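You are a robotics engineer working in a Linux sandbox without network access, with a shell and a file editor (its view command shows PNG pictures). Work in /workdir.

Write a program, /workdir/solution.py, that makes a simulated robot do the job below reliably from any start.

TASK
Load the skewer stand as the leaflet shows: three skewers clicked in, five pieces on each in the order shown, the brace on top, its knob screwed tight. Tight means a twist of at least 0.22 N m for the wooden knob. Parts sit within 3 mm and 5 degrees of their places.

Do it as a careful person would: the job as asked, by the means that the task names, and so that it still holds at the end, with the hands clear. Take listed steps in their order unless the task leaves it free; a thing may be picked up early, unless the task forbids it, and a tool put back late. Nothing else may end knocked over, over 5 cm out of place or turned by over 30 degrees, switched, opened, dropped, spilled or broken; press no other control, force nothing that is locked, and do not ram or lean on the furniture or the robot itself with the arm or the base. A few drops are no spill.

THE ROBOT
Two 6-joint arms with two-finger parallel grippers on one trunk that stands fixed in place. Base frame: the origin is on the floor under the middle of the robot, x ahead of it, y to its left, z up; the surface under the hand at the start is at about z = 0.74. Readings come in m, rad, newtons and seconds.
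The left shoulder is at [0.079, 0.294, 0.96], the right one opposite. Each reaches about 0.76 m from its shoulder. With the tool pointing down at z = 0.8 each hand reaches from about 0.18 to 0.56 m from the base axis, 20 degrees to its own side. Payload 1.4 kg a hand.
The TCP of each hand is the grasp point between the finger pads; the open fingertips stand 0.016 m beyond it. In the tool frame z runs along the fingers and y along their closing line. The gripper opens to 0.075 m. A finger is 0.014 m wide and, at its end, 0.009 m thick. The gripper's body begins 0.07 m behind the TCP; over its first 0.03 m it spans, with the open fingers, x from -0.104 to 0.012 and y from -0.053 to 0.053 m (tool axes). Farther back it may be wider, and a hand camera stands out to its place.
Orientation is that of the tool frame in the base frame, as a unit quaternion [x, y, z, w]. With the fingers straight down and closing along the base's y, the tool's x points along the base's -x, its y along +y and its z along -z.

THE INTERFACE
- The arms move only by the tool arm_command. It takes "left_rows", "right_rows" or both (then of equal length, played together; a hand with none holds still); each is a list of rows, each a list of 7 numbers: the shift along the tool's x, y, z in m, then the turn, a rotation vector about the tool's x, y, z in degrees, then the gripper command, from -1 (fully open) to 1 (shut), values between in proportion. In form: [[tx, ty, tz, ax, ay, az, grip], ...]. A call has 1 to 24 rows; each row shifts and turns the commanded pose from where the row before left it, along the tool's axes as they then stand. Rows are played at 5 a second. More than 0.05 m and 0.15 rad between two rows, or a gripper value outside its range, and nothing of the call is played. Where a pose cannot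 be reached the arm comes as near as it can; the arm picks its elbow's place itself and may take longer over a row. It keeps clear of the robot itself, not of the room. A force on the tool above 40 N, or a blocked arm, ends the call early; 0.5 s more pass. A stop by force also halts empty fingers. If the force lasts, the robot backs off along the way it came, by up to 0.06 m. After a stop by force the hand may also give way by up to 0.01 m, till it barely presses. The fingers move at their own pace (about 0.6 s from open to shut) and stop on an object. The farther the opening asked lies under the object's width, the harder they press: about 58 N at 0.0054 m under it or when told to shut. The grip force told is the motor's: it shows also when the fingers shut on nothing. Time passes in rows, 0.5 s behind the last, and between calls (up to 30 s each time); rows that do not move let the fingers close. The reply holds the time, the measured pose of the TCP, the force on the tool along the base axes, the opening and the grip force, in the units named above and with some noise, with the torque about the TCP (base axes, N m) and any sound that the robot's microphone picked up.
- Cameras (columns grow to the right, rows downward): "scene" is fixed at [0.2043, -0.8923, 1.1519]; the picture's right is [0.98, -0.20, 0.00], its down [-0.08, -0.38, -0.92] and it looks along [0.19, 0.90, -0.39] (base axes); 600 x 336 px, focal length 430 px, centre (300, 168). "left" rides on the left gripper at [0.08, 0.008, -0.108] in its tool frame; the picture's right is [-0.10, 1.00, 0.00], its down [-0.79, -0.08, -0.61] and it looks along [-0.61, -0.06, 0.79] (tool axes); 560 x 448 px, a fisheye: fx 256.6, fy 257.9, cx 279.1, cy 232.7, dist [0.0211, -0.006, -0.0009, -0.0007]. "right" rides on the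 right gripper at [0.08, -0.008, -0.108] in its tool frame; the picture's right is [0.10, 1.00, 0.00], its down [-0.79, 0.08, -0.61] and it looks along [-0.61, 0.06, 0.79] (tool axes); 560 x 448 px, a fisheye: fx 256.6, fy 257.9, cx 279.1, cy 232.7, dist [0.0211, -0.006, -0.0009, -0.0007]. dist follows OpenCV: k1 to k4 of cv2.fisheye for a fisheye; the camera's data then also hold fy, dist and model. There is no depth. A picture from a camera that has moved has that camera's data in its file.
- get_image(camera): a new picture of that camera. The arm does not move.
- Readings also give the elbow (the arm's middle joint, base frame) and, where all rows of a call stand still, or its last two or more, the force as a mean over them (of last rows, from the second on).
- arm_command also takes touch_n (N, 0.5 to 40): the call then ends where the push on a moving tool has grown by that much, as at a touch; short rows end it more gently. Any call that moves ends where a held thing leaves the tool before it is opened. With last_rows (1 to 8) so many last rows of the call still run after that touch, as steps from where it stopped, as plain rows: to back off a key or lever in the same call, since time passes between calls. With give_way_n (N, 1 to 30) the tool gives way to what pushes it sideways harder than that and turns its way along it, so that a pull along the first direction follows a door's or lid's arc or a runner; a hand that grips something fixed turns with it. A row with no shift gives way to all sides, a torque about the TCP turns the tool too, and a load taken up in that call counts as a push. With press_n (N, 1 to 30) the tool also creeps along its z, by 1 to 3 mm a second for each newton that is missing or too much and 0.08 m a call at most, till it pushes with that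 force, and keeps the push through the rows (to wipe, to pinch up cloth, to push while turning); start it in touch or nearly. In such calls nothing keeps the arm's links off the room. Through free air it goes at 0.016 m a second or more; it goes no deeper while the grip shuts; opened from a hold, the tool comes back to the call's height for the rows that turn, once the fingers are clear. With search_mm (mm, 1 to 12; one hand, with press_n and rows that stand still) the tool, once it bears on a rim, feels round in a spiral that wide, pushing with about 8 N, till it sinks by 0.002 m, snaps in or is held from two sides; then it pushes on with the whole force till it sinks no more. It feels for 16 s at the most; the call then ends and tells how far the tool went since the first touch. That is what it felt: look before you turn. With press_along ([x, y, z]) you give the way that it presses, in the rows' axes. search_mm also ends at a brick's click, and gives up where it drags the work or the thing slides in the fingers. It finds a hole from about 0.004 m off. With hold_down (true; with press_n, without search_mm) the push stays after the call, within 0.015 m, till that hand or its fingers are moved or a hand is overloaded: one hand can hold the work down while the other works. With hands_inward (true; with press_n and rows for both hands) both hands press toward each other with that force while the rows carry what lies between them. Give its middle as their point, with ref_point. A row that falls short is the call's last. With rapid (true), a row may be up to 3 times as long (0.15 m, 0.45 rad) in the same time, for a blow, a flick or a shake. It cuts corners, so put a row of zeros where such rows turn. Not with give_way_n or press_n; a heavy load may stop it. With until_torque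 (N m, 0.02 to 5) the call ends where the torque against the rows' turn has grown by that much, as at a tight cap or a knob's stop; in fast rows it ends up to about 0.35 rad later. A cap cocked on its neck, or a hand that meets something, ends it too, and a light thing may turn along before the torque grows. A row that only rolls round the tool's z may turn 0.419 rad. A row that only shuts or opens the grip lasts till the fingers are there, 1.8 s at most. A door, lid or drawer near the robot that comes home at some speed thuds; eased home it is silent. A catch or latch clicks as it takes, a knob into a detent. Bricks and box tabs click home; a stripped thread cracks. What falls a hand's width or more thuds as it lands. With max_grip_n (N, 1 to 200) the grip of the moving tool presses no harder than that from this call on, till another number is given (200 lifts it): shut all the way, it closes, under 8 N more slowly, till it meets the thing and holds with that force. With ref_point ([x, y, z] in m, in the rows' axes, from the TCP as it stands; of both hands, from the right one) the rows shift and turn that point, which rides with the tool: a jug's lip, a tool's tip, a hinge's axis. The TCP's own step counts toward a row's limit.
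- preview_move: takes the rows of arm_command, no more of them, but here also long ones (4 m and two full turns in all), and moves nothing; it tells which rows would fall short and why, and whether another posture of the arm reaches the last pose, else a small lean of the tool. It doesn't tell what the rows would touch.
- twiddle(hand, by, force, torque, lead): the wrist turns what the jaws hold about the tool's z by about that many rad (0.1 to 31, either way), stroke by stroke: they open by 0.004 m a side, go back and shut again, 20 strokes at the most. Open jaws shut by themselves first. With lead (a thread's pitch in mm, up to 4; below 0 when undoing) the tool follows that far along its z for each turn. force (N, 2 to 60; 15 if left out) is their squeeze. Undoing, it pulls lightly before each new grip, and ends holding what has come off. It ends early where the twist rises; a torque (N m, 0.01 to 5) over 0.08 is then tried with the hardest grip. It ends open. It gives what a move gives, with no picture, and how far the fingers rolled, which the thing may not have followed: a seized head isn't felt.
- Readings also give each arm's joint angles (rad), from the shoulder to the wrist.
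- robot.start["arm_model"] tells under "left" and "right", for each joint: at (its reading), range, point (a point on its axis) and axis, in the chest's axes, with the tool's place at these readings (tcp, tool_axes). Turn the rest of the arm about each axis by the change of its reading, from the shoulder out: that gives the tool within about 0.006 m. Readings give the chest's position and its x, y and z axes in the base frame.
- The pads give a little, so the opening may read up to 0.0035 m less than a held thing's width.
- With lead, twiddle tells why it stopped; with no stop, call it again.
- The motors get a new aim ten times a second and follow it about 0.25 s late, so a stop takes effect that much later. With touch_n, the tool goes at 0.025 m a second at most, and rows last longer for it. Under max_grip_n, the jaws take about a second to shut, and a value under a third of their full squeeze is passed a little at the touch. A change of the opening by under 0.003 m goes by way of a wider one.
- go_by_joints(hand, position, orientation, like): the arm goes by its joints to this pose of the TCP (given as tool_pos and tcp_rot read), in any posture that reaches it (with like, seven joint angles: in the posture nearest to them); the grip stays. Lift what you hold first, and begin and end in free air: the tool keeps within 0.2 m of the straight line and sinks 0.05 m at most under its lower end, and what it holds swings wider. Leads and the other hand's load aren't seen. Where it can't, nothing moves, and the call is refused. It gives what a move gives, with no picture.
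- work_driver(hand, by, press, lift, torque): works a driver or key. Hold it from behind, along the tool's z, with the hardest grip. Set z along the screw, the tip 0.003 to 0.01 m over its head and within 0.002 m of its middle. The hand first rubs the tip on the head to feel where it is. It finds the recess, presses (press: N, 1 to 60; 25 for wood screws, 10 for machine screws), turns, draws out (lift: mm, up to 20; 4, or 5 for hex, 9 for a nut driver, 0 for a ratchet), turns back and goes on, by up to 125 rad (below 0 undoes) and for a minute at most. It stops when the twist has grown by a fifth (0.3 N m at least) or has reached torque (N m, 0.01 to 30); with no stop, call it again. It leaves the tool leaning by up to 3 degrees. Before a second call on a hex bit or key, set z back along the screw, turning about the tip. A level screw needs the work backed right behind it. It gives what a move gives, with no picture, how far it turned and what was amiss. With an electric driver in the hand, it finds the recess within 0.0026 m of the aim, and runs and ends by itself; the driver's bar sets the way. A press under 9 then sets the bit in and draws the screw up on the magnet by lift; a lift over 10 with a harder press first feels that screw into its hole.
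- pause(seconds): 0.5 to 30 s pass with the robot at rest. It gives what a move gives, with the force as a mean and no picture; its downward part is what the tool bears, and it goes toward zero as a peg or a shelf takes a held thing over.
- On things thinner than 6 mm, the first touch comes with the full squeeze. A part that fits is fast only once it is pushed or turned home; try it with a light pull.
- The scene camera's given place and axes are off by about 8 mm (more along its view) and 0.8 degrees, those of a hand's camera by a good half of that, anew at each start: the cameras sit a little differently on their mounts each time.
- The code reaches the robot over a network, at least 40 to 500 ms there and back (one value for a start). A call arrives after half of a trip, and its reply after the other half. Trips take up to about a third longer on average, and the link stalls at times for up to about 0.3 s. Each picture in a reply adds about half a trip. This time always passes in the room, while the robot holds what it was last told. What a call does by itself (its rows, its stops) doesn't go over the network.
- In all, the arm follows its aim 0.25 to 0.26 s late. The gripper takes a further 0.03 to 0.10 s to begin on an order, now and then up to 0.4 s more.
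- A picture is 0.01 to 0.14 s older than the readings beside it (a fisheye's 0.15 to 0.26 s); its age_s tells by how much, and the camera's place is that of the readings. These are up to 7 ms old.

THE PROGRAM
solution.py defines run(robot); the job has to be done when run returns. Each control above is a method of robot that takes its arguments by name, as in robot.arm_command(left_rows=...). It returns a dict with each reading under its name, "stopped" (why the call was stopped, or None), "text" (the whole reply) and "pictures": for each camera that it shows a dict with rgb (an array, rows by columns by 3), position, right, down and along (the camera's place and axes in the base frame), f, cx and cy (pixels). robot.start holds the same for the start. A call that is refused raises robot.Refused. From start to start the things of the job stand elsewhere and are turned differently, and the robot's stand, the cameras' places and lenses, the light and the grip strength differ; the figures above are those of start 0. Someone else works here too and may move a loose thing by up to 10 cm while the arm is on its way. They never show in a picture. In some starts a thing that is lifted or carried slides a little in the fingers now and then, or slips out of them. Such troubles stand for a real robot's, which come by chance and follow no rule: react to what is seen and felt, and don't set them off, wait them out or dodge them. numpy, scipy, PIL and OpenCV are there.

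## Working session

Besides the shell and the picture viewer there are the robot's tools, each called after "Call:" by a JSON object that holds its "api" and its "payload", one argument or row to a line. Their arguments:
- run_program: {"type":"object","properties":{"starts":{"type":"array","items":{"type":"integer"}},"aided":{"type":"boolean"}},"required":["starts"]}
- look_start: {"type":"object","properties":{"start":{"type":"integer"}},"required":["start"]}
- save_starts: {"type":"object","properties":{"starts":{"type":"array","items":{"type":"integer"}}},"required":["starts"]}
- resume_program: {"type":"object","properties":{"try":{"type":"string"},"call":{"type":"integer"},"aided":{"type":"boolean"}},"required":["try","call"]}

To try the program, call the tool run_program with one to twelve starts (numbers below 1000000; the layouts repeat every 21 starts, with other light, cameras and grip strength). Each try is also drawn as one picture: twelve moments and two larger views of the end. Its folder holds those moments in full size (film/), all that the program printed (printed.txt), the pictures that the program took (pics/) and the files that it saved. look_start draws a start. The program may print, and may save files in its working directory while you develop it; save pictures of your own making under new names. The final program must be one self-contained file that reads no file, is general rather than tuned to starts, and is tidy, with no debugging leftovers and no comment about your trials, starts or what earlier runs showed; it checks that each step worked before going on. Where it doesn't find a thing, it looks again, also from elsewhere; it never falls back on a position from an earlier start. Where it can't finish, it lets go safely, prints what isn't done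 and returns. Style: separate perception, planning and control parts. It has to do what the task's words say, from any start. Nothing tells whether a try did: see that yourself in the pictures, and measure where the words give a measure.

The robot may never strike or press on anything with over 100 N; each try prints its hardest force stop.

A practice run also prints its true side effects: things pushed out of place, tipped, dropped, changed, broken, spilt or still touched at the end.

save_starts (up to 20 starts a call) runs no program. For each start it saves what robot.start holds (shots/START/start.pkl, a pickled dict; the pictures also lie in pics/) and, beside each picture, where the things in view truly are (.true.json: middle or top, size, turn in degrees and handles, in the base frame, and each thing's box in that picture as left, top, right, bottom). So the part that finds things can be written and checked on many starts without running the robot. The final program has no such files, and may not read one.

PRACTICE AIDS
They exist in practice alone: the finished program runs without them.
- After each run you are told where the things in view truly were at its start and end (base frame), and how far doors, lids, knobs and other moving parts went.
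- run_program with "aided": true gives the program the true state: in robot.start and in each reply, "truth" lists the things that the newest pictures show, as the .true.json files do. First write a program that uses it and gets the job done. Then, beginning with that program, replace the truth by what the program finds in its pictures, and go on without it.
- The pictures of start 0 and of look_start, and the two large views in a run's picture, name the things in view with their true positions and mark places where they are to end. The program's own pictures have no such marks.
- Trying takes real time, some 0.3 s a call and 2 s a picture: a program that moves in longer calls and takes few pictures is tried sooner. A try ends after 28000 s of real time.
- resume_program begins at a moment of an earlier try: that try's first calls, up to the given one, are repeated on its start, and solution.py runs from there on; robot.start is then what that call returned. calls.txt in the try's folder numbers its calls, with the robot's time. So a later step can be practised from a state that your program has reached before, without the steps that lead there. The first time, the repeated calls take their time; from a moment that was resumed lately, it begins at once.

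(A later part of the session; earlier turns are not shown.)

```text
    stroke [457.15 -69.79 210.51] F [ 0.4 -0.2  2. ] M [ 0.03 -0.04  0.05]
    stroke [456.04 -68.72 207.49] F [-2.  -2.2 -0.2] M [ 0.19 -0.13  0.05]
    stroke [455.8  -69.31 205.3 ] F [-2.6 -1.5  0.5] M [ 0.12 -0.05  0.01]
    stroke [455.98 -69.16 206.11] F [-1.7 -1.1  1.6] M [ 0.35 -0.19  0.03]
    stroke [455.86 -69.01 205.75] F [-1.7 -1.   0.9] M [0.05 0.09 0.06]
    stroke [456.56 -69.5  206.74] F [-2.3 -1.3  0.8] M [ 0.21 -0.12  0.02]
    stroke [455.89 -68.83 204.53] F [-2.9 -2.6 -0.5] M [ 0.37 -0.28  0.01]
    stroke [455.67 -68.89 204.82] F [-1.2 -1.9 -0.2] M [ 0.3  -0.09  0.06]
    stroke [455.39 -68.24 203.95] F [-2.4 -2.1  0. ] M [ 0.34 -0.18  0.05]
    stroke [454.91 -68.74 203.98] F [-2.1 -0.9  0.1] M [ 0.17 -0.01  0.03]
    stroke [454.62 -67.7  203.26] F [-3.9 -2.6  0.3] M [ 0.34 -0.29  0.05]
    stroke [455.14 -68.04 203.12] F [-2.2 -2.1  0.6] M [ 0.23 -0.1   0.03]
    stroke [454.26 -67.98 201.86] F [-3.8 -1.7 -0.7] M [ 0.5  -0.39  0.03]
    > 589 stopped in row 18 (right hand): the torque grew by the amount asked; the commanded pose is now the measured on
    stroke [452.28 -70.93 200.99] F [0.6 0.1 0.5] M [ 0.09 -0.01 -0.04]
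      twist 0.12 [ 0.11 -0.03  0.08] az 81.7
      twist 0.15 [0.05 0.02 0.11] az 81.5
      twist 0.30 [ 0.1  -0.04  0.26] az 81.2
      twist 0.39 [0.   0.01 0.35] az 80.6
The stand is loaded and its knob is tight.
peak MB 394

start 522: the program ran to its end; ended at 1211 s after 572 calls; force stops 0; side effects: none; picture: runs/049_start522/film.png
truly, at the start (base frame, m): skewer stand middle [0.465, -0.07, 0.831], turned -90.0 degrees; three-armed brace middle [0.533, -0.494, 0.75], turned 18.0 degrees; red onion piece middle [0.452, 0.256, 0.759], turned 149.0 degrees; red onion piece middle [0.692, 0.272, 0.749], turned -98.0 degrees; red onion piece middle [0.559, 0.139, 0.759], turned 137.0 degrees; pork cube middle [0.449, 0.341, 0.753], turned 96.0 degrees; pork cube middle [0.65, 0.35, 0.753], turned -107.0 degrees; pork cube middle [0.549, 0.258, 0.763], turned -29.0 degrees; pickle chunk middle [0.577, 0.349, 0.749], turned 123.0 degrees; pickle chunk middle [0.626, 0.047, 0.749], turned -126.0 degrees; pickle chunk middle [0.324, 0.282, 0.759], turned -41.0 degrees; smoked sausage chunk middle [0.499, 0.32, 0.756], turned 88.0 degrees; smoked sausage chunk middle [0.293, 0.18, 0.751], turned 126.0 degrees; smoked sausage chunk middle [0.633, 0.232, 0.761], turned 85.0 degrees; pineapple chunk middle [0.301, 0.101, 0.75], turned -173.0 degrees; pineapple chunk middle [0.491, 0.103, 0.76], turned 116.0 degrees
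truly, at the end (base frame, m): skewer stand middle [0.465, -0.07, 0.831], turned -90.0 degrees; three-armed brace middle [0.473, -0.084, 0.902], turned 30.0 degrees; red onion piece middle [0.4, -0.07, 0.779], turned 141.0 degrees; red onion piece middle [0.497, -0.015, 0.779], turned -125.0 degrees; red onion piece middle [0.497, -0.125, 0.779], turned 138.0 degrees; pork cube middle [0.496, -0.125, 0.802], turned 45.0 degrees; pork cube middle [0.497, -0.016, 0.802], turned -125.0 degrees; pork cube middle [0.402, -0.07, 0.802], turned -16.0 degrees; pickle chunk middle [0.401, -0.069, 0.825], turned 104.0 degrees; pickle chunk middle [0.498, -0.015, 0.825], turned -91.0 degrees; pickle chunk middle [0.498, -0.126, 0.825], turned -74.0 degrees; smoked sausage chunk middle [0.401, -0.069, 0.846], turned -1.0 degrees; smoked sausage chunk middle [0.498, -0.126, 0.846], turned 101.0 degrees; smoked sausage chunk middle [0.498, -0.015, 0.846], turned 60.0 degrees; pineapple chunk middle [0.4, -0.07, 0.867], turned -167.0 degrees; pineapple chunk middle [0.498, -0.126, 0.867], turned 119.0 degrees
1.31 3.74] height 18.7 lean 1.1
      aim [-1.06  1.22] twist 0.0 height 12.1
      aim [ 0.26 -0.58] twist 0.0 height 13.2
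    in hand [-0.93  0.54 -0.68] [-1.42 -0.01  0.48] agree 0.84
    stand [-0.2   3.82  2.38] [ 0.52 -0.08  0.03] agree 0.60
    miss [ 0.22 -0.19] height 13.7 lean 1.2
      aim [ 0.22 -0.19] twist 0.0 height 13.7
    dipped 3.4 off [0.76 0.17] F [-0.8 -0.2 -0.5]
    thread: below mouth 3.4 then 4.4 [-0.2 -2.6 -1.2]
    pulled 0.8 [-0.7 -2.4 -7.9]
    stand [-2.4   1.78  2.19] [ 0.45  0.62 -0.06] agree 0.59
    shows 0.75193894
    stand [0.76 4.44 1.9 ] [ 0.7  -0.19  0.03] agree 0.61
[483] tighten right angle 2.09 tilt 15 [469.93 -72.49 945.89]
    stroke [465.42 -71.69 202.13] F [-3.  -2.7 -1.2] M [ 0.57 -0.27  0.04]
    stroke [468.86 -73.2  209.42] F [ 0.9 -0.2  3.8] M [ 0.01 -0.1   0.04]
    stroke [468.42 -73.18 210.27] F [-0.8 -1.8 -0.6] M [-0.3   0.17  0.03]
    stroke [469.55 -73.74 207.94] F [-1.2 -1.9  0.4] M [ 0.13 -0.07  0.05]
    stroke [470.02 -73.61 207.64] F [-1.1 -2.1  0. ] M [-0.08  0.12  0.  ]
    stroke [469.05 -73.54 206.68] F [-1.9 -2.1  0.2] M [ 0.01 -0.01  0.01]
    stroke [468.98 -72.98 206.21] F [-0.9 -2.5  0.2] M [0.04 0.   0.01]
    stroke [469.75 -73.66 205.37] F [ 0.9 -2.5  1.4] M [-0.03  0.1   0.06]
    stroke [470.26 -73.52 202.47] F [ 3.5 -0.5  1.9] M [0.05 0.03 0.07]
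    stroke [470.11 -73.56 204.58] F [-1.1 -1.8  0.4] M [-0.04 -0.03  0.03]
    stroke [470.93 -73.88 204.12] F [ 0.8 -2.8 -0.1] M [-0.07  0.07  0.08]
    stroke [470.01 -73.59 201.92] F [-0.9 -2.5  0.2] M [-0.11  0.07  0.08]
    stroke [469.95 -73.83 201.97] F [-1.  -3.7 -0.9] M [ 0.3  -0.15  0.02]
    stroke [470.58 -74.38 201.48] F [ 0.2 -3.  -0.5] M [ 0.   -0.01  0.  ]
    stroke [470.6  -73.55 200.35] F [-0.1 -1.7 -0.6] M [-0.14  0.12  0.07]
    stroke [470.37 -74.01 201.49] F [-0.6 -2.2 -0.3] M [0.01 0.   0.  ]
    stroke [471.34 -74.53 200.66] F [-0.7 -2.6  0.3] M [ 0.15 -0.13  0.04]
    > 560 stopped in row 9 (right hand): the torque grew by the amount asked; the commanded pose is now the measured one
    stroke [470.8  -72.67 199.93] F [-1.3 -1.3 -0.6] M [ 0.16  0.04 -0.09]
      twist 0.14 [0.02 0.02 0.05] az 129.8
      twist 0.16 [0.07 0.05 0.07] az 129.6
      twist 0.32 [0.03 0.02 0.23] az 129.4
      twist 0.38 [0.   0.   0.29] az 128.6
      twist 0.41 [0.05 0.03 0.32] az 127.9
      twist 0.39 [-0.03  0.01  0.3 ] az 127.0
      twist 0.45 [-0.08  0.02  0.36] az 126.2
The stand is loaded and its knob is tight.
peak MB 393

start 523: the program ran to its end; ended at 1017 s after 501 calls; force stops 0; side effects: none; picture: runs/049_start523/film.png
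truly, at the start (base frame, m): skewer stand middle [0.465, -0.07, 0.831], turned -90.0 degrees; three-armed brace middle [0.402, -0.352, 0.773], turned -92.0 degrees; red onion piece middle [0.416, 0.135, 0.759], turned -91.0 degrees; red onion piece middle [0.31, 0.353, 0.749], turned 73.0 degrees; red onion piece middle [0.367, 0.237, 0.759], turned 171.0 degrees; pork cube middle [0.674, 0.334, 0.753], turned 58.0 degrees; pork cube middle [0.654, 0.203, 0.759], turned 117.0 degrees; pork cube middle [0.536, 0.367, 0.753], turned 20.0 degrees; pickle chunk middle [0.512, 0.073, 0.749], turned -71.0 degrees; pickle chunk middle [0.292, -0.013, 0.749], turned 178.0 degrees; pickle chunk middle [0.368, 0.319, 0.755], turned -92.0 degrees; smoked sausage chunk middle [0.436, 0.244, 0.761], turned 80.0 degrees; smoked sausage chunk middle [0.603, 0.347, 0.751], turned 13.0 degrees; smoked sausage chunk middle [0.539, 0.255, 0.761], turned -170.0 degrees; pineapple chunk middle [0.294, 0.056, 0.75], turned -71.0 degrees; pineapple chunk middle [0.354, 0.135, 0.76], turned -101.0 degrees
truly, at the end (base frame, m): skewer stand middle [0.465, -0.07, 0.831], turned -90.0 degrees; three-armed brace middle [0.449, -0.071, 0.902], turned -90.0 degrees; red onion piece middle [0.497, -0.127, 0.779], turned -104.0 degrees; red onion piece middle [0.4, -0.07, 0.779], turned -2.0 degrees; red onion piece middle [0.497, -0.015, 0.779], turned 172.0 degrees; pork cube middle [0.498, -0.127, 0.802], turned 28.0 degrees; pork cube middle [0.497, -0.014, 0.802], turned 62.0 degrees; pork cube middle [0.4, -0.069, 0.802], turned -16.0 degrees; pickle chunk middle [0.4, -0.07, 0.825], turned 4.0 degrees; pickle chunk middle [0.497, -0.125, 0.825], turned 148.0 degrees; pickle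 chunk middle [0.497, -0.014, 0.825], turned 165.0 degrees; smoked sausage chunk middle [0.401, -0.069, 0.846], turned 86.0 degrees; smoked sausage chunk middle [0.497, -0.013, 0.846], turned -39.0 degrees; smoked sausage chunk middle [0.498, -0.125, 0.846], turned 140.0 degrees; pineapple chunk middle [0.401, -0.071, 0.867], turned -166.0 degrees; pineapple chunk middle [0.496, -0.126, 0.867], turned -151.0 degrees
 1.38] [-1.44  0.03  0.83] agree 0.75
    short [ 0.73  2.08 -1.01] [-2.4  0.6  0.4]
    gap 33.8 held [ 0.52  0.53 -0.55]
    in hand [-2.81  0.39  1.81] [-0.88 10.79  6.31] agree 0.79
    stand [0.09 4.09 2.42] [ 0.37 -0.05  0.38] agree 0.60
    miss [1.04 0.61] height 20.2 lean 1.3
      aim [ 1.24 -0.39] twist 0.0 height 7.5
      aim [-0.48  0.64] twist 0.0 height 8.3
    in hand [-2.73  0.34  1.61] [-1.2  11.59  4.25] agree 0.73
    stand [-0.02  3.99  2.48] [ 0.33 -0.09  0.54] agree 0.61
    miss [-0.87  1.27] height 8.4 lean 1.9
      aim [-0.87  1.27] twist 0.0 height 8.4
      aim [-0.72  0.16] twist 0.0 height 7.6
      aim [ 0.7  -0.23] twist 0.0 height 7.3
      aim [0.47 0.21] twist 0.0 height 7.1
    dipped 3.0 off [-0.29  0.21] F [-0.7 -0.7 -1.6]
    thread: below mouth 3.0 then 5.6 [-1.9 -2.9 -1.9]
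    stand [ 0.4  -1.51  2.31] [-0.12  0.19  0.54] agree 0.64
    shows 0.8748617
    stand [-0.01  4.15  2.13] [ 0.55 -0.01  0.29] agree 0.56
[433] tighten right angle 2.44 tilt 20 [471.29 -73.71 946.12]
    stroke [466.92 -71.98 200.44] F [-3.3 -3.6 -0.2] M [ 0.43 -0.25  0.02]
    stroke [469.1  -74.43 210.5 ] F [1.3 0.1 0.8] M [-0.43  0.37  0.03]
    stroke [468.45 -73.79 205.36] F [-0.4 -1.3 -0.7] M [-0.21  0.2   0.04]
    stroke [468.64 -73.82 206.4 ] F [-1.6 -2.6  0.1] M [ 0.12 -0.12  0.06]
    stroke [468.84 -73.95 206.71] F [ 0.  -1.9  0. ] M [0.02 0.02 0.05]
    stroke [468.85 -73.83 205.33] F [-1.4 -1.9 -0.2] M [ 0.3  -0.23  0.05]
    stroke [468.4  -73.83 203.9 ] F [-1.1 -1.9  0.3] M [-0.03  0.05  0.05]
    stroke [468.92 -73.87 204.06] F [-0.6 -1.5  0.1] M [-0.03 -0.01  0.03]
    stroke [468.94 -73.84 204.06] F [ 0.  -1.7  0.3] M [-0.14  0.08  0.  ]
    stroke [469.66 -73.99 202.81] F [ 0.5 -0.8  2.9] M [ 0.17 -0.1   0.01]
    stroke [468.97 -74.18 204.75] F [-0.2 -0.8  1.1] M [-0.09  0.04  0.05]
    stroke [468.84 -73.72 200.19] F [-0.8 -0.8  0.7] M [-0.2   0.25  0.05]
    stroke [469.12 -73.85 199.21] F [-2.3 -4.  -0.4] M [ 0.36 -0.28  0.06]
    stroke [468.39 -73.26 200.4 ] F [-0.4 -1.7  0.6] M [-0.05  0.02  0.  ]
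    > 492 stopped in row 17 (right hand): the torque grew by the amount asked; the commanded pose is now the measured on
    stroke [469.03 -76.32 201.54] F [ 0.2 -0.8  2.3] M [ 0.24 -0.09 -0.08]
      twist 0.15 [ 0.17 -0.02  0.07] az 85.2
      twist 0.20 [ 0.27 -0.09  0.12] az 85.2
      twist 0.28 [0.02 0.01 0.2 ] az 85.0
      twist 0.46 [0.15 0.01 0.38] az 84.5
The stand is loaded and its knob is tight.
peak MB 392

start 524: the program ran to its end; ended at 1065 s after 611 calls; force stops 0; side effects: none; picture: runs/049_start524/film.png
truly, at the start (base frame, m): skewer stand middle [0.365, -0.12, 0.831], turned -90.0 degrees; three-armed brace middle [0.28, -0.424, 0.773], turned -88.0 degrees; red onion piece middle [0.345, 0.237, 0.759], turned -117.0 degrees; red onion piece middle [0.209, 0.224, 0.755], turned 100.0 degrees; red onion piece middle [0.469, 0.281, 0.749], turned 68.0 degrees; pork cube middle [0.526, -0.018, 0.753], turned 40.0 degrees; pork cube middle [0.542, 0.285, 0.753], turned 70.0 degrees; pork cube middle [0.398, 0.031, 0.759], turned 126.0 degrees; pickle chunk middle [0.268, 0.235, 0.759], turned 85.0 degrees; pickle chunk middle [0.421, 0.138, 0.759], turned 13.0 degrees; pickle chunk middle [0.192, 0.006, 0.749], turned -6.0 degrees; smoked sausage chunk middle [0.402, 0.285, 0.751], turned -92.0 degrees; smoked sausage chunk middle [0.477, 0.116, 0.761], turned 30.0 degrees; smoked sausage chunk middle [0.472, 0.018, 0.756], turned 1.0 degrees; pineapple chunk middle [0.265, 0.307, 0.75], turned 55.0 degrees; pineapple chunk middle [0.254, 0.085, 0.76], turned -101.0 degrees
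truly, at the end (base frame, m): skewer stand middle [0.365, -0.12, 0.831], turned -90.0 degrees; three-armed brace middle [0.373, -0.134, 0.902], turned 30.0 degrees; red onion piece middle [0.396, -0.174, 0.779], turned -143.0 degrees; red onion piece middle [0.397, -0.064, 0.779], turned 166.0 degrees; red onion piece middle [0.301, -0.119, 0.779], turned 121.0 degrees; pork cube middle [0.396, -0.175, 0.802], turned 29.0 degrees; pork cube middle [0.302, -0.119, 0.802], turned -16.0 degrees; pork cube middle [0.397, -0.064, 0.802], turned 147.0 degrees; pickle chunk middle [0.397, -0.176, 0.825], turned 57.0 degrees; pickle chunk middle [0.396, -0.064, 0.825], turned 4.0 degrees; pickle chunk middle [0.3, -0.119, 0.825], turned -80.0 degrees; smoked sausage chunk middle [0.396, -0.064, 0.846], turned -68.0 degrees; smoked sausage chunk middle [0.3, -0.119, 0.846], turned -28.0 degrees; smoked sausage chunk middle [0.396, -0.176, 0.846], turned 112.0 degrees; pineapple chunk middle [0.301, -0.12, 0.867], turned -60.0 degrees; pineapple chunk middle [0.396, -0.176, 0.867], turned -166.0 degrees
[514 827s] knob right [ 539.96 -399.9   767.1 ] to [ 361.45 -114.27  944.  ] cost 0.16 tilt 18 hold 18
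    ways ['1: 0.88', '1: 0.86', '1: 0.88', '65: 0.75', '1: 0.86', '178: 0.29']
    examine [-2.48 -1.27 -0.1 ] tilt 1 agree 0.88
    at [0.8  0.99 0.03] [-0.91 -0.02  0.18] agree 0.85
    short [0.67 0.44 1.67] [-2.4  0.7 -0.1]
    gap 32.7 held [0.67 0.39 1.68]
    in hand [ 0.43 -0.07  0.06] [ 0.59  0.56 -2.4 ] agree 0.84
    stand [0.11 3.86 1.3 ] [ 0.54 -0.23  0.13] agree 0.78
    miss [0.38 3.19] height 21.2 lean 0.7
      aim [1.11 0.51] twist 0.0 height 7.1
      aim [0.4 0.1] twist 0.0 height 7.1
    in hand [-0.11  0.07  0.89] [ 0.59 -0.26 -1.87] agree 0.87
    stand [-0.48  3.45  0.55] [ 0.5  -0.11  0.01] agree 0.73
    miss [ 0.04 -1.3 ] height 7.3 lean 0.9
      aim [ 0.04 -1.3 ] twist 0.0 height 7.3
      aim [0.7  0.08] twist 0.0 height 7.1
      aim [-0.66  0.25] twist 0.0 height 7.6
      aim [0.01 0.16] twist 0.0 height 7.1
    dipped 0.1 off [ 0.81 -0.51] F [-1.1  0.3  4.9]
    thread: below mouth 0.1 then 5.1 [-0.8 -1.9 -1. ]
    stand [ 0.85 -0.35  1.64] [ 0.19 -0.06  0.16] agree 0.70
    shows 0.84437066
    stand [0.48 4.52 1.62] [ 0.86 -0.28 -0.11] agree 0.53
[538] tighten right angle 3.49 tilt 0 [ 360.93 -112.82  945.6 ]
    stroke [ 361.18 -112.85  207.79] F [3.3 1.9 0.9] M [-0.15  0.43  0.01]
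    stroke [ 360.84 -112.46  205.93] F [2.6 0.8 1.2] M [-0.05  0.06  0.03]
    stroke [ 360.66 -112.55  205.01] F [0.6 1.4 0. ] M [-0.03  0.06  0.01]
    stroke [ 361.5  -112.94  205.01] F [0.3 0.7 1.2] M [-0.07  0.05  0.03]
    stroke [ 360.76 -112.39  204.81] F [3.5 2.5 3. ] M [-0.24  0.6   0.05]
    stroke [ 361.23 -113.94  203.63] F [0.6 0.1 0.1] M [-0.05 -0.09  0.05]
    stroke [ 361.01 -112.99  201.9 ] F [ 4.1  1.2 -0.7] M [-0.21  0.48  0.09]
    stroke [ 360.23 -111.99  201.77] F [ 2.4  2.2 -0.2] M [-0.1   0.39  0.04]
    stroke [ 360.99 -112.38  202.09] F [2.3 0.2 1.6] M [-0.14  0.34  0.03]
    stroke [ 360.58 -112.39  198.9 ] F [1.7 1.6 0.8] M [-0.09  0.15  0.03]
    > 601 stopped in row 13 (right hand): the torque grew by the amount asked; the commanded pose is now the measured on
    stroke [ 361.22 -115.67  200.06] F [0.1 1.2 1.9] M [-0.14 -0.22 -0.04]
      twist 0.11 [-0.03 -0.11  0.07] az 145.1
      twist 0.18 [-0.06 -0.1   0.14] az 145.0
      twist 0.25 [-0.01 -0.03  0.21] az 144.8
      twist 0.32 [-0.05  0.06  0.28] az 144.6
      twist 0.42 [0.02 0.11 0.38] az 144.0
The stand is loaded and its knob is tight.
peak MB 393

start 525: the program ran to its end; ended at 976 s after 529 calls; force stops 0; side effects: none; picture: runs/049_start525/film.png
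truly, at the start (base frame, m): skewer stand middle [0.365, -0.12, 0.831], turned -90.0 degrees; three-armed brace middle [0.282, -0.38, 0.773], turned -94.0 degrees; red onion piece middle [0.273, 0.31, 0.749], turned -139.0 degrees; red onion piece middle [0.554, 0.164, 0.754], turned 95.0 degrees; red onion piece middle [0.523, -0.075, 0.749], turned 141.0 degrees; pork cube middle [0.387, 0.277, 0.753], turned -17.0 degrees; pork cube middle [0.504, 0.086, 0.763], turned -90.0 degrees; pork cube middle [0.433, 0.21, 0.763], turned -72.0 degrees; pickle chunk middle [0.332, 0.233, 0.759], turned 105.0 degrees; pickle chunk middle [0.421, 0.028, 0.749], turned 18.0 degrees; pickle chunk middle [0.501, 0.169, 0.759], turned -7.0 degrees; smoked sausage chunk middle [0.532, 0.03, 0.756], turned -173.0 degrees; smoked sausage chunk middle [0.436, 0.083, 0.761], turned 81.0 degrees; smoked sausage chunk middle [0.444, 0.149, 0.761], turned -100.0 degrees; pineapple chunk middle [0.213, 0.287, 0.75], turned 79.0 degrees; pineapple chunk middle [0.469, 0.277, 0.75], turned -141.0 degrees
truly, at the end (base frame, m): skewer stand middle [0.365, -0.12, 0.831], turned -90.0 degrees; three-armed brace middle [0.349, -0.12, 0.902], turned -89.0 degrees; red onion piece middle [0.301, -0.12, 0.779], turned -79.0 degrees; red onion piece middle [0.397, -0.064, 0.779], turned 20.0 degrees; red onion piece middle [0.398, -0.175, 0.779], turned 38.0 degrees; pork cube middle [0.396, -0.065, 0.802], turned -135.0 degrees; pork cube middle [0.396, -0.176, 0.802], turned -45.0 degrees; pork cube middle [0.3, -0.119, 0.802], turned -105.0 degrees; pickle chunk middle [0.397, -0.064, 0.825], turned 99.0 degrees; pickle chunk middle [0.396, -0.176, 0.825], turned -54.0 degrees; pickle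 chunk middle [0.301, -0.12, 0.825], turned -84.0 degrees; smoked sausage chunk middle [0.396, -0.176, 0.846], turned 165.0 degrees; smoked sausage chunk middle [0.398, -0.064, 0.846], turned 65.0 degrees; smoked sausage chunk middle [0.302, -0.119, 0.846], turned -148.0 degrees; pineapple chunk middle [0.3, -0.12, 0.867], turned -92.0 degrees; pineapple chunk middle [0.396, -0.175, 0.867], turned -150.0 degrees
  944.  ] cost 0.10 tilt 10 hold 10
    ways ['1: 0.85', '1: 0.85', '1: 0.85', '60: 0.69', '1: 0.84', '168: 0.41']
    examine [ 1.99 -0.04  0.13] tilt 1 agree 0.85
    at [-0.5   2.77 -0.16] [-0.11 -0.16 -0.15] agree 0.84
    short [-0.54  2.48  0.5 ] [-1.5 -0.3  0.3]
    gap 33.5 held [0.59 0.48 1.16]
    in hand [-1.01  0.15 -0.94] [ 0.55 25.09 -5.79] agree 0.92
    stand [-0.45  3.18  1.27] [ 0.24 -0.1   0.62] agree 0.82
    miss [2.23 1.88] height 21.4 lean 1.6
      aim [ 0.09 -0.03] twist 0.0 height 7.4
    in hand [-1.06  0.12 -0.87] [-0.63 -0.88 -3.95] agree 0.91
    stand [1.22 1.95 0.8 ] [ 0.33 -0.17  0.39] agree 0.82
    miss [ 1.57 -1.6 ] height 7.8 lean 0.4
      aim [ 1.57 -1.6 ] twist 0.0 height 7.8
      aim [ 0.25 -0.74] twist 0.0 height 7.8
      aim [-0.9   0.19] twist 0.0 height 8.4
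      aim [ 0.4  -0.93] twist 0.0 height 7.8
      aim [-0.36 -0.68] twist 0.0 height 8.3
      aim [-0.4  -0.66] twist 0.0 height 8.3
    dipped 0.8 off [ 1.03 -0.75] F [-2.  -0.2 -0.9]
    thread: below mouth 0.8 then 5.0 [1.9 1.3 1.1]
    stand [ 0.99 -0.18  0.91] [-0.08 -0.35  0.69] agree 0.69
    shows 0.7099402
    stand [0.15 3.61 2.7 ] [ 0.44 -0.25  0.41] agree 0.54
[455] tighten right angle 3.49 tilt 0 [ 360.   -113.91  946.7 ]
    stroke [ 360.63 -115.02  209.75] F [3.6 1.8 0.9] M [-0.24  0.58  0.05]
    stroke [ 360.65 -113.66  208.68] F [1.  0.8 0.7] M [ 0.02 -0.17  0.03]
    stroke [ 360.87 -114.29  204.45] F [ 0.8 -0.1 -0.1] M [ 0.05 -0.13  0.08]
    stroke [ 360.08 -113.01  206.23] F [ 1.6  0.5 -0.1] M [-0.02  0.    0.02]
    stroke [ 360.74 -115.29  204.77] F [ 1.  -0.8  1.2] M [ 0.02 -0.15  0.05]
    stroke [ 359.9  -113.28  203.25] F [ 0.2  0.5 -0.6] M [-0.01  0.11  0.06]
    stroke [ 360.1  -113.4   203.38] F [ 0.7  0.3 -0.3] M [ 0.01 -0.02  0.04]
    stroke [ 360.68 -114.05  202.03] F [ 1.3  1.1 -0.3] M [-0.16  0.39  0.05]
    stroke [ 360.71 -114.36  201.69] F [0.1 0.9 1.2] M [-0.01 -0.03  0.  ]
    stroke [ 360.04 -113.03  200.99] F [2.4 1.1 0.7] M [-0.07  0.13  0.03]
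    > 519 stopped in row 4 (right hand): the torque grew by the amount asked; the commanded pose is now the measured one
    stroke [ 358.88 -115.77  200.55] F [-1.   0.6 -0.5] M [-0.26 -0.08 -0.08]
      twist 0.11 [-0.08 -0.04  0.03] az 98.7
      twist 0.22 [-0.06  0.03  0.14] az 98.6
      twist 0.25 [-0.09  0.    0.17] az 98.5
      twist 0.39 [-0.12  0.02  0.31] az 98.3
      twist 0.49 [0.02 0.01 0.41] az 97.9
The stand is loaded and its knob is tight.
peak MB 394

start 526: the program ran to its end; ended at 2898 s after 1483 calls; force stops 0; side effects: none; picture: runs/049_start526/film.png
truly, at the start (base frame, m): skewer stand middle [0.365, -0.12, 0.831], turned -90.0 degrees; three-armed brace middle [0.299, -0.398, 0.773], turned -84.0 degrees; red onion piece middle [0.234, 0.275, 0.749], turned 62.0 degrees; red onion piece middle [0.512, 0.293, 0.749], turned -119.0 degrees; red onion piece middle [0.389, 0.206, 0.759], turned -107.0 degrees; pork cube middle [0.369, 0.309, 0.753], turned -2.0 degrees; pork cube middle [0.51, -0.207, 0.753], turned -30.0 degrees; pork cube middle [0.456, 0.091, 0.763], turned 1.0 degrees; pickle chunk middle [0.316, 0.23, 0.759], turned -60.0 degrees; pickle chunk middle [0.399, 0.059, 0.759], turned -120.0 degrees; pickle chunk middle [0.319, 0.298, 0.749], turned 90.0 degrees; smoked sausage chunk middle [0.525, 0.083, 0.761], turned -82.0 degrees; smoked sausage chunk middle [0.509, 0.019, 0.751], turned -68.0 degrees; smoked sausage chunk middle [0.507, 0.211, 0.761], turned -64.0 degrees; pineapple chunk middle [0.418, 0.15, 0.76], turned -2.0 degrees; pineapple chunk middle [0.197, -0.065, 0.75], turned -64.0 degrees
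truly, at the end (base frame, m): skewer stand middle [0.338, -0.173, 0.831], turned -91.0 degrees; three-armed brace middle [0.321, -0.173, 0.902], turned -91.0 degrees; red onion piece middle [0.273, -0.172, 0.779], turned 15.0 degrees; red onion piece middle [0.369, -0.228, 0.779], turned 80.0 degrees; red onion piece middle [0.37, -0.118, 0.779], turned -168.0 degrees; pork cube middle [0.371, -0.118, 0.802], turned -57.0 degrees; pork cube middle [0.369, -0.229, 0.802], turned -4.0 degrees; pork cube middle [0.273, -0.172, 0.802], turned -90.0 degrees; pickle chunk middle [0.371, -0.117, 0.825], turned -112.0 degrees; pickle chunk middle [0.369, -0.227, 0.825], turned 172.0 degrees; pickle chunk middle [0.274, -0.172, 0.825], turned 96.0 degrees; smoked sausage chunk middle [0.369, -0.229, 0.846], turned -101.0 degrees; smoked sausage chunk middle [0.274, -0.173, 0.846], turned -65.0 degrees; smoked sausage chunk middle [0.37, -0.119, 0.846], turned -84.0 degrees; pineapple chunk middle [0.37, -0.118, 0.867], turned -60.0 degrees; pineapple chunk middle [0.274, -0.173, 0.867], turned -166.0 degrees
': 0, 'brace': 0, 'knob': 1}
[1385 2653s] knob right [ 529.15 -418.76  766.17] to [ 330.31 -166.47  944.04] cost 0.17 tilt 18 hold 18
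    ways ['1: 0.85', '1: 0.83', '1: 0.87', '65: 0.76', '36: 0.79', '165: 0.43']
    examine [-1.54  0.5   0.83] tilt 1 agree 0.85
    at [ 2.03 -0.44  0.82] [-0.63  0.16  0.53] agree 0.82
    short [-3.54  0.19 -0.03] [-1.5  0.9 -0.2]
    gap 33.5 held [-0.62  0.13 -0.51]
    in hand [ 0.    0.14 -0.08] [ 0.02 -0.3  -0.56] agree 0.90
    stand [0.48 2.88 0.28] [ 0.38 -0.26  0.  ] agree 0.71
    miss [2.16 2.55] height 22.2 lean 0.4
      aim [ 0.57 -0.04] twist 0.0 height 6.2
    in hand [-0.09  0.27  0.09] [  0.73 -12.57   3.52] agree 0.88
    stand [0.61 3.5  0.3 ] [ 0.37 -0.3   0.09] agree 0.67
    miss [0.75 0.27] height 6.1 lean 0.3
      aim [0.75 0.27] twist 0.0 height 6.1
      aim [-1.06 -0.42] twist 0.0 height 6.3
      aim [0.2  0.08] twist 0.0 height 6.1
    dipped 5.5 off [0.3  0.15] F [-1.  -0.5  0.2]
    thread: below mouth 5.5 then 5.2 [-1.1 -1.3 -0.3]
    stand [ 1.26 -1.02  1.26] [ 0.03 -0.42  0.33] agree 0.65
    shows 0.7636985
    stand [1.84 3.94 0.79] [ 0.8  -0.46 -0.09] agree 0.45
[1408] tighten right angle 3.32 tilt 0 [ 330.5  -165.38  944.81]
    stroke [ 331.11 -165.88  207.6 ] F [3.8 0.1 2.3] M [-0.19  0.44  0.05]
    stroke [ 331.81 -166.91  205.4 ] F [ 1.7 -1.5  0.7] M [-0.01  0.    0.01]
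    stroke [ 331.27 -166.52  204.82] F [2.2 0.5 0.7] M [-0.1   0.14  0.02]
    stroke [ 331.83 -167.3   203.75] F [2.7 0.5 0.8] M [-0.19  0.48  0.08]
    stroke [ 331.78 -166.63  203.35] F [4.3 0.5 1.4] M [-0.22  0.5   0.05]
    stroke [ 331.84 -166.92  202.74] F [ 1.2 -0.2  2. ] M [-0.02  0.15  0.04]
    stroke [ 331.37 -166.22  201.47] F [ 3.1  0.  -0.1] M [-0.17  0.56  0.06]
    stroke [ 331.24 -166.71  200.89] F [ 2.5 -0.6  1.4] M [-0.12  0.26  0.04]
    stroke [ 331.33 -166.55  199.23] F [ 0.2 -1.1  0.3] M [ 0.12 -0.22  0.07]
    stroke [ 331.4  -165.54  199.33] F [1.7 1.  2.3] M [-0.08  0.13  0.02]
    > 1472 stopped in row 12 (right hand): the torque grew by the amount asked; the commanded pose is now the measured on
    stroke [ 331.92 -167.46  198.26] F [0.1 1.5 0.3] M [-0.36  0.43 -0.08]
      twist 0.13 [-0.23  0.29  0.05] az 36.0
      twist 0.18 [-0.14  0.24  0.1 ] az 35.9
      twist 0.28 [-0.08  0.2   0.2 ] az 35.8
      twist 0.35 [-0.04  0.11  0.27] az 35.4
      twist 0.38 [0.  0.  0.3] az 35.0
      twist 0.43 [-0.02  0.05  0.35] az 34.5
The stand is loaded and its knob is tight.
peak MB 412

start 527: the program ran to its end; ended at 1050 s after 525 calls; force stops 0; side effects: none; picture: runs/049_start527/film.png
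truly, at the start (base frame, m): skewer stand middle [0.465, -0.07, 0.831], turned -90.0 degrees; three-armed brace middle [0.414, -0.33, 0.773], turned -90.0 degrees; red onion piece middle [0.539, 0.168, 0.759], turned 172.0 degrees; red onion piece middle [0.675, 0.209, 0.749], turned -91.0 degrees; red onion piece middle [0.354, 0.199, 0.759], turned -78.0 degrees; pork cube middle [0.496, 0.32, 0.759], turned -80.0 degrees; pork cube middle [0.629, -0.029, 0.753], turned -73.0 degrees; pork cube middle [0.302, 0.321, 0.753], turned -137.0 degrees; pickle chunk middle [0.514, 0.365, 0.749], turned -169.0 degrees; pickle chunk middle [0.627, 0.084, 0.755], turned 114.0 degrees; pickle chunk middle [0.444, 0.234, 0.759], turned 174.0 degrees; smoked sausage chunk middle [0.563, 0.075, 0.751], turned 170.0 degrees; smoked sausage chunk middle [0.653, 0.347, 0.751], turned -121.0 degrees; smoked sausage chunk middle [0.515, 0.222, 0.761], turned -173.0 degrees; pineapple chunk middle [0.296, 0.266, 0.75], turned -153.0 degrees; pineapple chunk middle [0.325, 0.029, 0.75], turned -27.0 degrees
truly, at the end (base frame, m): skewer stand middle [0.465, -0.07, 0.831], turned -90.0 degrees; three-armed brace middle [0.449, -0.071, 0.902], turned -89.0 degrees; red onion piece middle [0.4, -0.07, 0.779], turned 179.0 degrees; red onion piece middle [0.497, -0.014, 0.779], turned -112.0 degrees; red onion piece middle [0.498, -0.126, 0.779], turned -118.0 degrees; pork cube middle [0.498, -0.015, 0.802], turned 135.0 degrees; pork cube middle [0.498, -0.126, 0.802], turned -103.0 degrees; pork cube middle [0.401, -0.071, 0.802], turned -122.0 degrees; pickle chunk middle [0.401, -0.07, 0.825], turned 147.0 degrees; pickle chunk middle [0.497, -0.014, 0.825], turned 112.0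 degrees; pickle chunk middle [0.496, -0.126, 0.825], turned 153.0 degrees; smoked sausage chunk middle [0.496, -0.126, 0.846], turned -162.0 degrees; smoked sausage chunk middle [0.497, -0.014, 0.846], turned -160.0 degrees; smoked sausage chunk middle [0.401, -0.069, 0.846], turned 173.0 degrees; pineapple chunk middle [0.498, -0.014, 0.867], turned -121.0 degrees; pineapple chunk middle [0.496, -0.125, 0.867], turned -61.0 degrees
 [-2.42 -0.72  0.56] agree 0.82
    stand [-0.89  3.74  0.95] [0.29 0.05 0.53] agree 0.70
    miss [0.05 0.52] height 21.7 lean 3.0
      aim [1.88 0.29] twist 0.0 height 8.6
      aim [0.34 0.62] twist 0.0 height 9.0
    in hand [-0.87  0.42  1.92] [-2.54 -0.29  0.58] agree 0.88
    stand [-0.28  2.97  1.39] [0.29 0.05 0.25] agree 0.75
    miss [0.97 0.39] height 8.8 lean 1.1
      aim [0.97 0.39] twist 0.0 height 8.8
      aim [-0.12 -1.08] twist 0.0 height 9.0
      aim [2.47 2.31] twist 0.0 height 6.4
      aim [0.02 1.72] twist 0.0 height 6.8
      aim [-1.56 -0.9 ] twist 0.0 height 7.4
      aim [0.35 0.06] twist 0.0 height 5.8
    dipped 2.0 off [-0.66  0.24] F [-0.5 -0.5  0.5]
    thread: below mouth 2.0 then 5.8 [-0.9 -1.9  0.2]
    stand [-2.41 -0.48  2.11] [0.12 0.65 0.34] agree 0.64
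    shows 0.84073544
    stand [1.76 3.81 1.43] [ 0.74 -0.25 -0.13] agree 0.53
[453] tighten right angle 2.44 tilt 15 [471.59 -79.22 945.41]
    stroke [466.59 -75.78 199.01] F [-4.3 -3.9 -0.2] M [ 0.51 -0.38  0.04]
    stroke [468.02 -77.11 206.52] F [-1.4 -2.2 -1. ] M [-0.15  0.07  0.03]
    stroke [467.48 -76.47 205.65] F [-2.4 -1.7 -0.5] M [0.04 0.01 0.04]
    stroke [467.52 -76.32 206.46] F [-2.1 -1.7 -0.4] M [-0.03  0.01  0.07]
    stroke [467.38 -76.13 205.15] F [-1.8 -1.8 -0.9] M [ 0.14 -0.11  0.04]
    stroke [467.71 -76.8  204.58] F [-0.8 -2.   0. ] M [0.04 0.04 0.02]
    stroke [467.87 -76.71 203.76] F [-0.9  0.   0. ] M [-0.07  0.02  0.06]
    stroke [467.73 -77.14 203.26] F [-2.2 -1.6  0.4] M [ 0.   -0.01  0.01]
    stroke [467.8  -77.14 202.49] F [-1.9 -1.3  0.7] M [-0.09  0.    0.08]
    stroke [468.25 -76.94 203.02] F [-0.9 -2.3  1.4] M [ 0.08 -0.02  0.09]
    stroke [467.64 -77.16 202.81] F [-1.  -1.3 -0.9] M [-0.06  0.14 -0.02]
    stroke [468.4  -76.86 203.73] F [-2.6 -2.4 -0.1] M [ 0.32 -0.28  0.03]
    stroke [467.89 -76.68 202.07] F [-1.1 -0.3  1. ] M [-0.14  0.21  0.05]
    stroke [468.39 -77.43 200.7 ] F [-2.3 -4.3  0.6] M [ 0.45 -0.37  0.03]
    > 512 stopped in row 18 (right hand): the torque grew by the amount asked; the commanded pose is now the measured on
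    stroke [467.79 -78.39 200.82] F [1.1 0.4 2.9] M [ 0.23 -0.1  -0.06]
      twist 0.09 [ 0.19 -0.07  0.03] az 77.9
      twist 0.14 [0.15 0.01 0.08] az 77.8
      twist 0.27 [0.16 0.   0.21] az 77.6
      twist 0.34 [0.09 0.   0.28] az 77.0
      twist 0.35 [-0.07  0.06  0.29] az 76.6
      twist 0.40 [-0.24  0.08  0.34] az 75.7
The stand is loaded and its knob is tight.
peak MB 392

start 528: the program ran to its end; ended at 1217 s after 589 calls; force stops 0; side effects: none; picture: runs/049_start528/film.png
truly, at the start (base frame, m): skewer stand middle [0.367, -0.116, 0.831], turned -92.0 degrees; three-armed brace middle [0.3, -0.397, 0.773], turned -86.0 degrees; red onion piece middle [0.444, 0.145, 0.759], turned 35.0 degrees; red onion piece middle [0.474, 0.288, 0.749], turned -108.0 degrees; red onion piece middle [0.391, 0.287, 0.749], turned -77.0 degrees; pork cube middle [0.267, 0.205, 0.763], turned -73.0 degrees; pork cube middle [0.511, -0.198, 0.753], turned 149.0 degrees; pork cube middle [0.382, 0.084, 0.763], turned -87.0 degrees; pickle chunk middle [0.555, 0.218, 0.754], turned 98.0 degrees; pickle chunk middle [0.541, 0.293, 0.749], turned 163.0 degrees; pickle chunk middle [0.41, 0.034, 0.755], turned 8.0 degrees; smoked sausage chunk middle [0.192, 0.158, 0.751], turned 0.0 degrees; smoked sausage chunk middle [0.331, 0.246, 0.761], turned 95.0 degrees; smoked sausage chunk middle [0.528, -0.092, 0.751], turned 50.0 degrees; pineapple chunk middle [0.383, 0.205, 0.76], turned -10.0 degrees; pineapple chunk middle [0.48, 0.211, 0.76], turned 45.0 degrees
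truly, at the end (base frame, m): skewer stand middle [0.367, -0.116, 0.831], turned -92.0 degrees; three-armed brace middle [0.35, -0.116, 0.902], turned -91.0 degrees; red onion piece middle [0.397, -0.172, 0.779], turned 81.0 degrees; red onion piece middle [0.303, -0.114, 0.779], turned -77.0 degrees; red onion piece middle [0.401, -0.061, 0.779], turned -54.0 degrees; pork cube middle [0.302, -0.114, 0.802], turned -17.0 degrees; pork cube middle [0.396, -0.172, 0.802], turned 73.0 degrees; pork cube middle [0.399, -0.061, 0.802], turned -125.0 degrees; pickle chunk middle [0.4, -0.061, 0.825], turned 51.0 degrees; pickle chunk middle [0.302, -0.113, 0.825], turned 90.0 degrees; pickle chunk middle [0.398, -0.171, 0.825], turned 47.0 degrees; smoked sausage chunk middle [0.399, -0.061, 0.846], turned 72.0 degrees; smoked sausage chunk middle [0.303, -0.114, 0.846], turned 39.0 degrees; smoked sausage chunk middle [0.397, -0.173, 0.846], turned 19.0 degrees; pineapple chunk middle [0.399, -0.061, 0.867], turned -46.0 degrees; pineapple chunk middle [0.303, -0.113, 0.867], turned 28.0 degrees
agree 0.74
    shows [ 1.01  0.04 -1.96] [-0.9  -0.1  -0.23] agree 0.65
[490 952s] knob right [ 555.22 -399.68  765.98] to [ 356.6  -122.    944.01] cost 0.17 tilt 18 hold 18
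    ways ['1: 0.87', '1: 0.86', '1: 0.87', '65: 0.73', '34: 0.77', '168: 0.33']
    examine [-1.67 -2.52  1.02] tilt 1 agree 0.87
    at [0.45 0.78 0.3 ] [-0.94 -0.34 -0.82] agree 0.85
    short [-1.84  0.95  1.73] [-1.1  0.1  0.6]
    gap 32.5 held [1.12 0.51 1.65]
    in hand [-1.32  0.13 -0.37] [ 0.78 -0.23 -0.61] agree 0.89
    stand [-1.17  3.52  0.49] [ 0.2  -0.04 -0.18] agree 0.56
    miss [-0.52  0.79] height 22.6 lean 0.7
      aim [2.44 0.68] twist 0.0 height 6.4
      aim [-0.82  0.57] twist 0.0 height 6.7
    in hand [-1.38  0.1  -0.26] [ 0.8  11.54 -2.1 ] agree 0.86
    stand [-1.54  3.25  0.03] [ 0.29  0.07 -0.11] agree 0.52
    miss [-0.97 -0.13] height 7.1 lean 0.8
      aim [-0.97 -0.13] twist 0.0 height 7.1
      aim [-0.06  0.47] twist 0.0 height 7.0
    dipped 4.6 off [1.14 0.14] F [ 0.8 -0.8 -0.3]
    thread: below mouth 4.6 then 5.7 [-0.3 -0.1  0.4]
    stand [ 2.61 -0.18  1.2 ] [-0.16 -0.61  0.25] agree 0.69
    shows 0.7714999
    stand [-0.01  2.76  1.3 ] [ 0.29 -0.07 -0.18] agree 0.50
[515] tighten right angle 3.32 tilt 0 [ 356.32 -120.27  945.3 ]
    stroke [ 357.04 -120.13  207.55] F [2.3 1.  1. ] M [-0.17  0.27  0.01]
    stroke [ 356.29 -118.45  206.13] F [1.7 2.2 1.5] M [-0.2   0.36  0.05]
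    stroke [ 357.72 -120.62  205.02] F [1.6 0.8 1.3] M [-0.1   0.13  0.04]
    stroke [ 357.17 -119.61  204.93] F [ 1.7  0.1 -1.1] M [ 0.15 -0.03  0.05]
    stroke [ 356.7  -119.54  204.68] F [2.9 1.6 1.2] M [-0.18  0.34  0.06]
    stroke [ 356.73 -119.36  204.21] F [1.4 1.9 1. ] M [-0.17  0.18  0.08]
    stroke [ 357.21 -119.33  203.51] F [1.8 0.6 1.3] M [-0.06  0.09  0.02]
    stroke [ 357.72 -120.12  202.23] F [1.1 0.5 0.1] M [ 0.09 -0.05  0.04]
    stroke [ 356.64 -119.07  200.31] F [1.8 0.8 0.4] M [-0.07  0.18  0.03]
    stroke [ 357.91 -120.62  199.23] F [ 0.4  0.1 -0.1] M [ 0.21 -0.24  0.06]
    > 579 stopped in row 12 (right hand): the torque grew by the amount asked; the commanded pose is now the measured on
    stroke [ 356.12 -120.24  200.19] F [ 0.   1.5 -0.4] M [-0.41  0.31 -0.09]
      twist 0.10 [-0.22  0.21  0.01] az 45.9
      twist 0.21 [-0.21  0.21  0.12] az 45.9
      twist 0.31 [-0.11  0.15  0.22] az 45.9
      twist 0.40 [-0.22  0.24  0.31] az 45.5
      twist 0.43 [-0.15  0.15  0.34] az 45.2
The stand is loaded and its knob is tight.
peak MB 393
```

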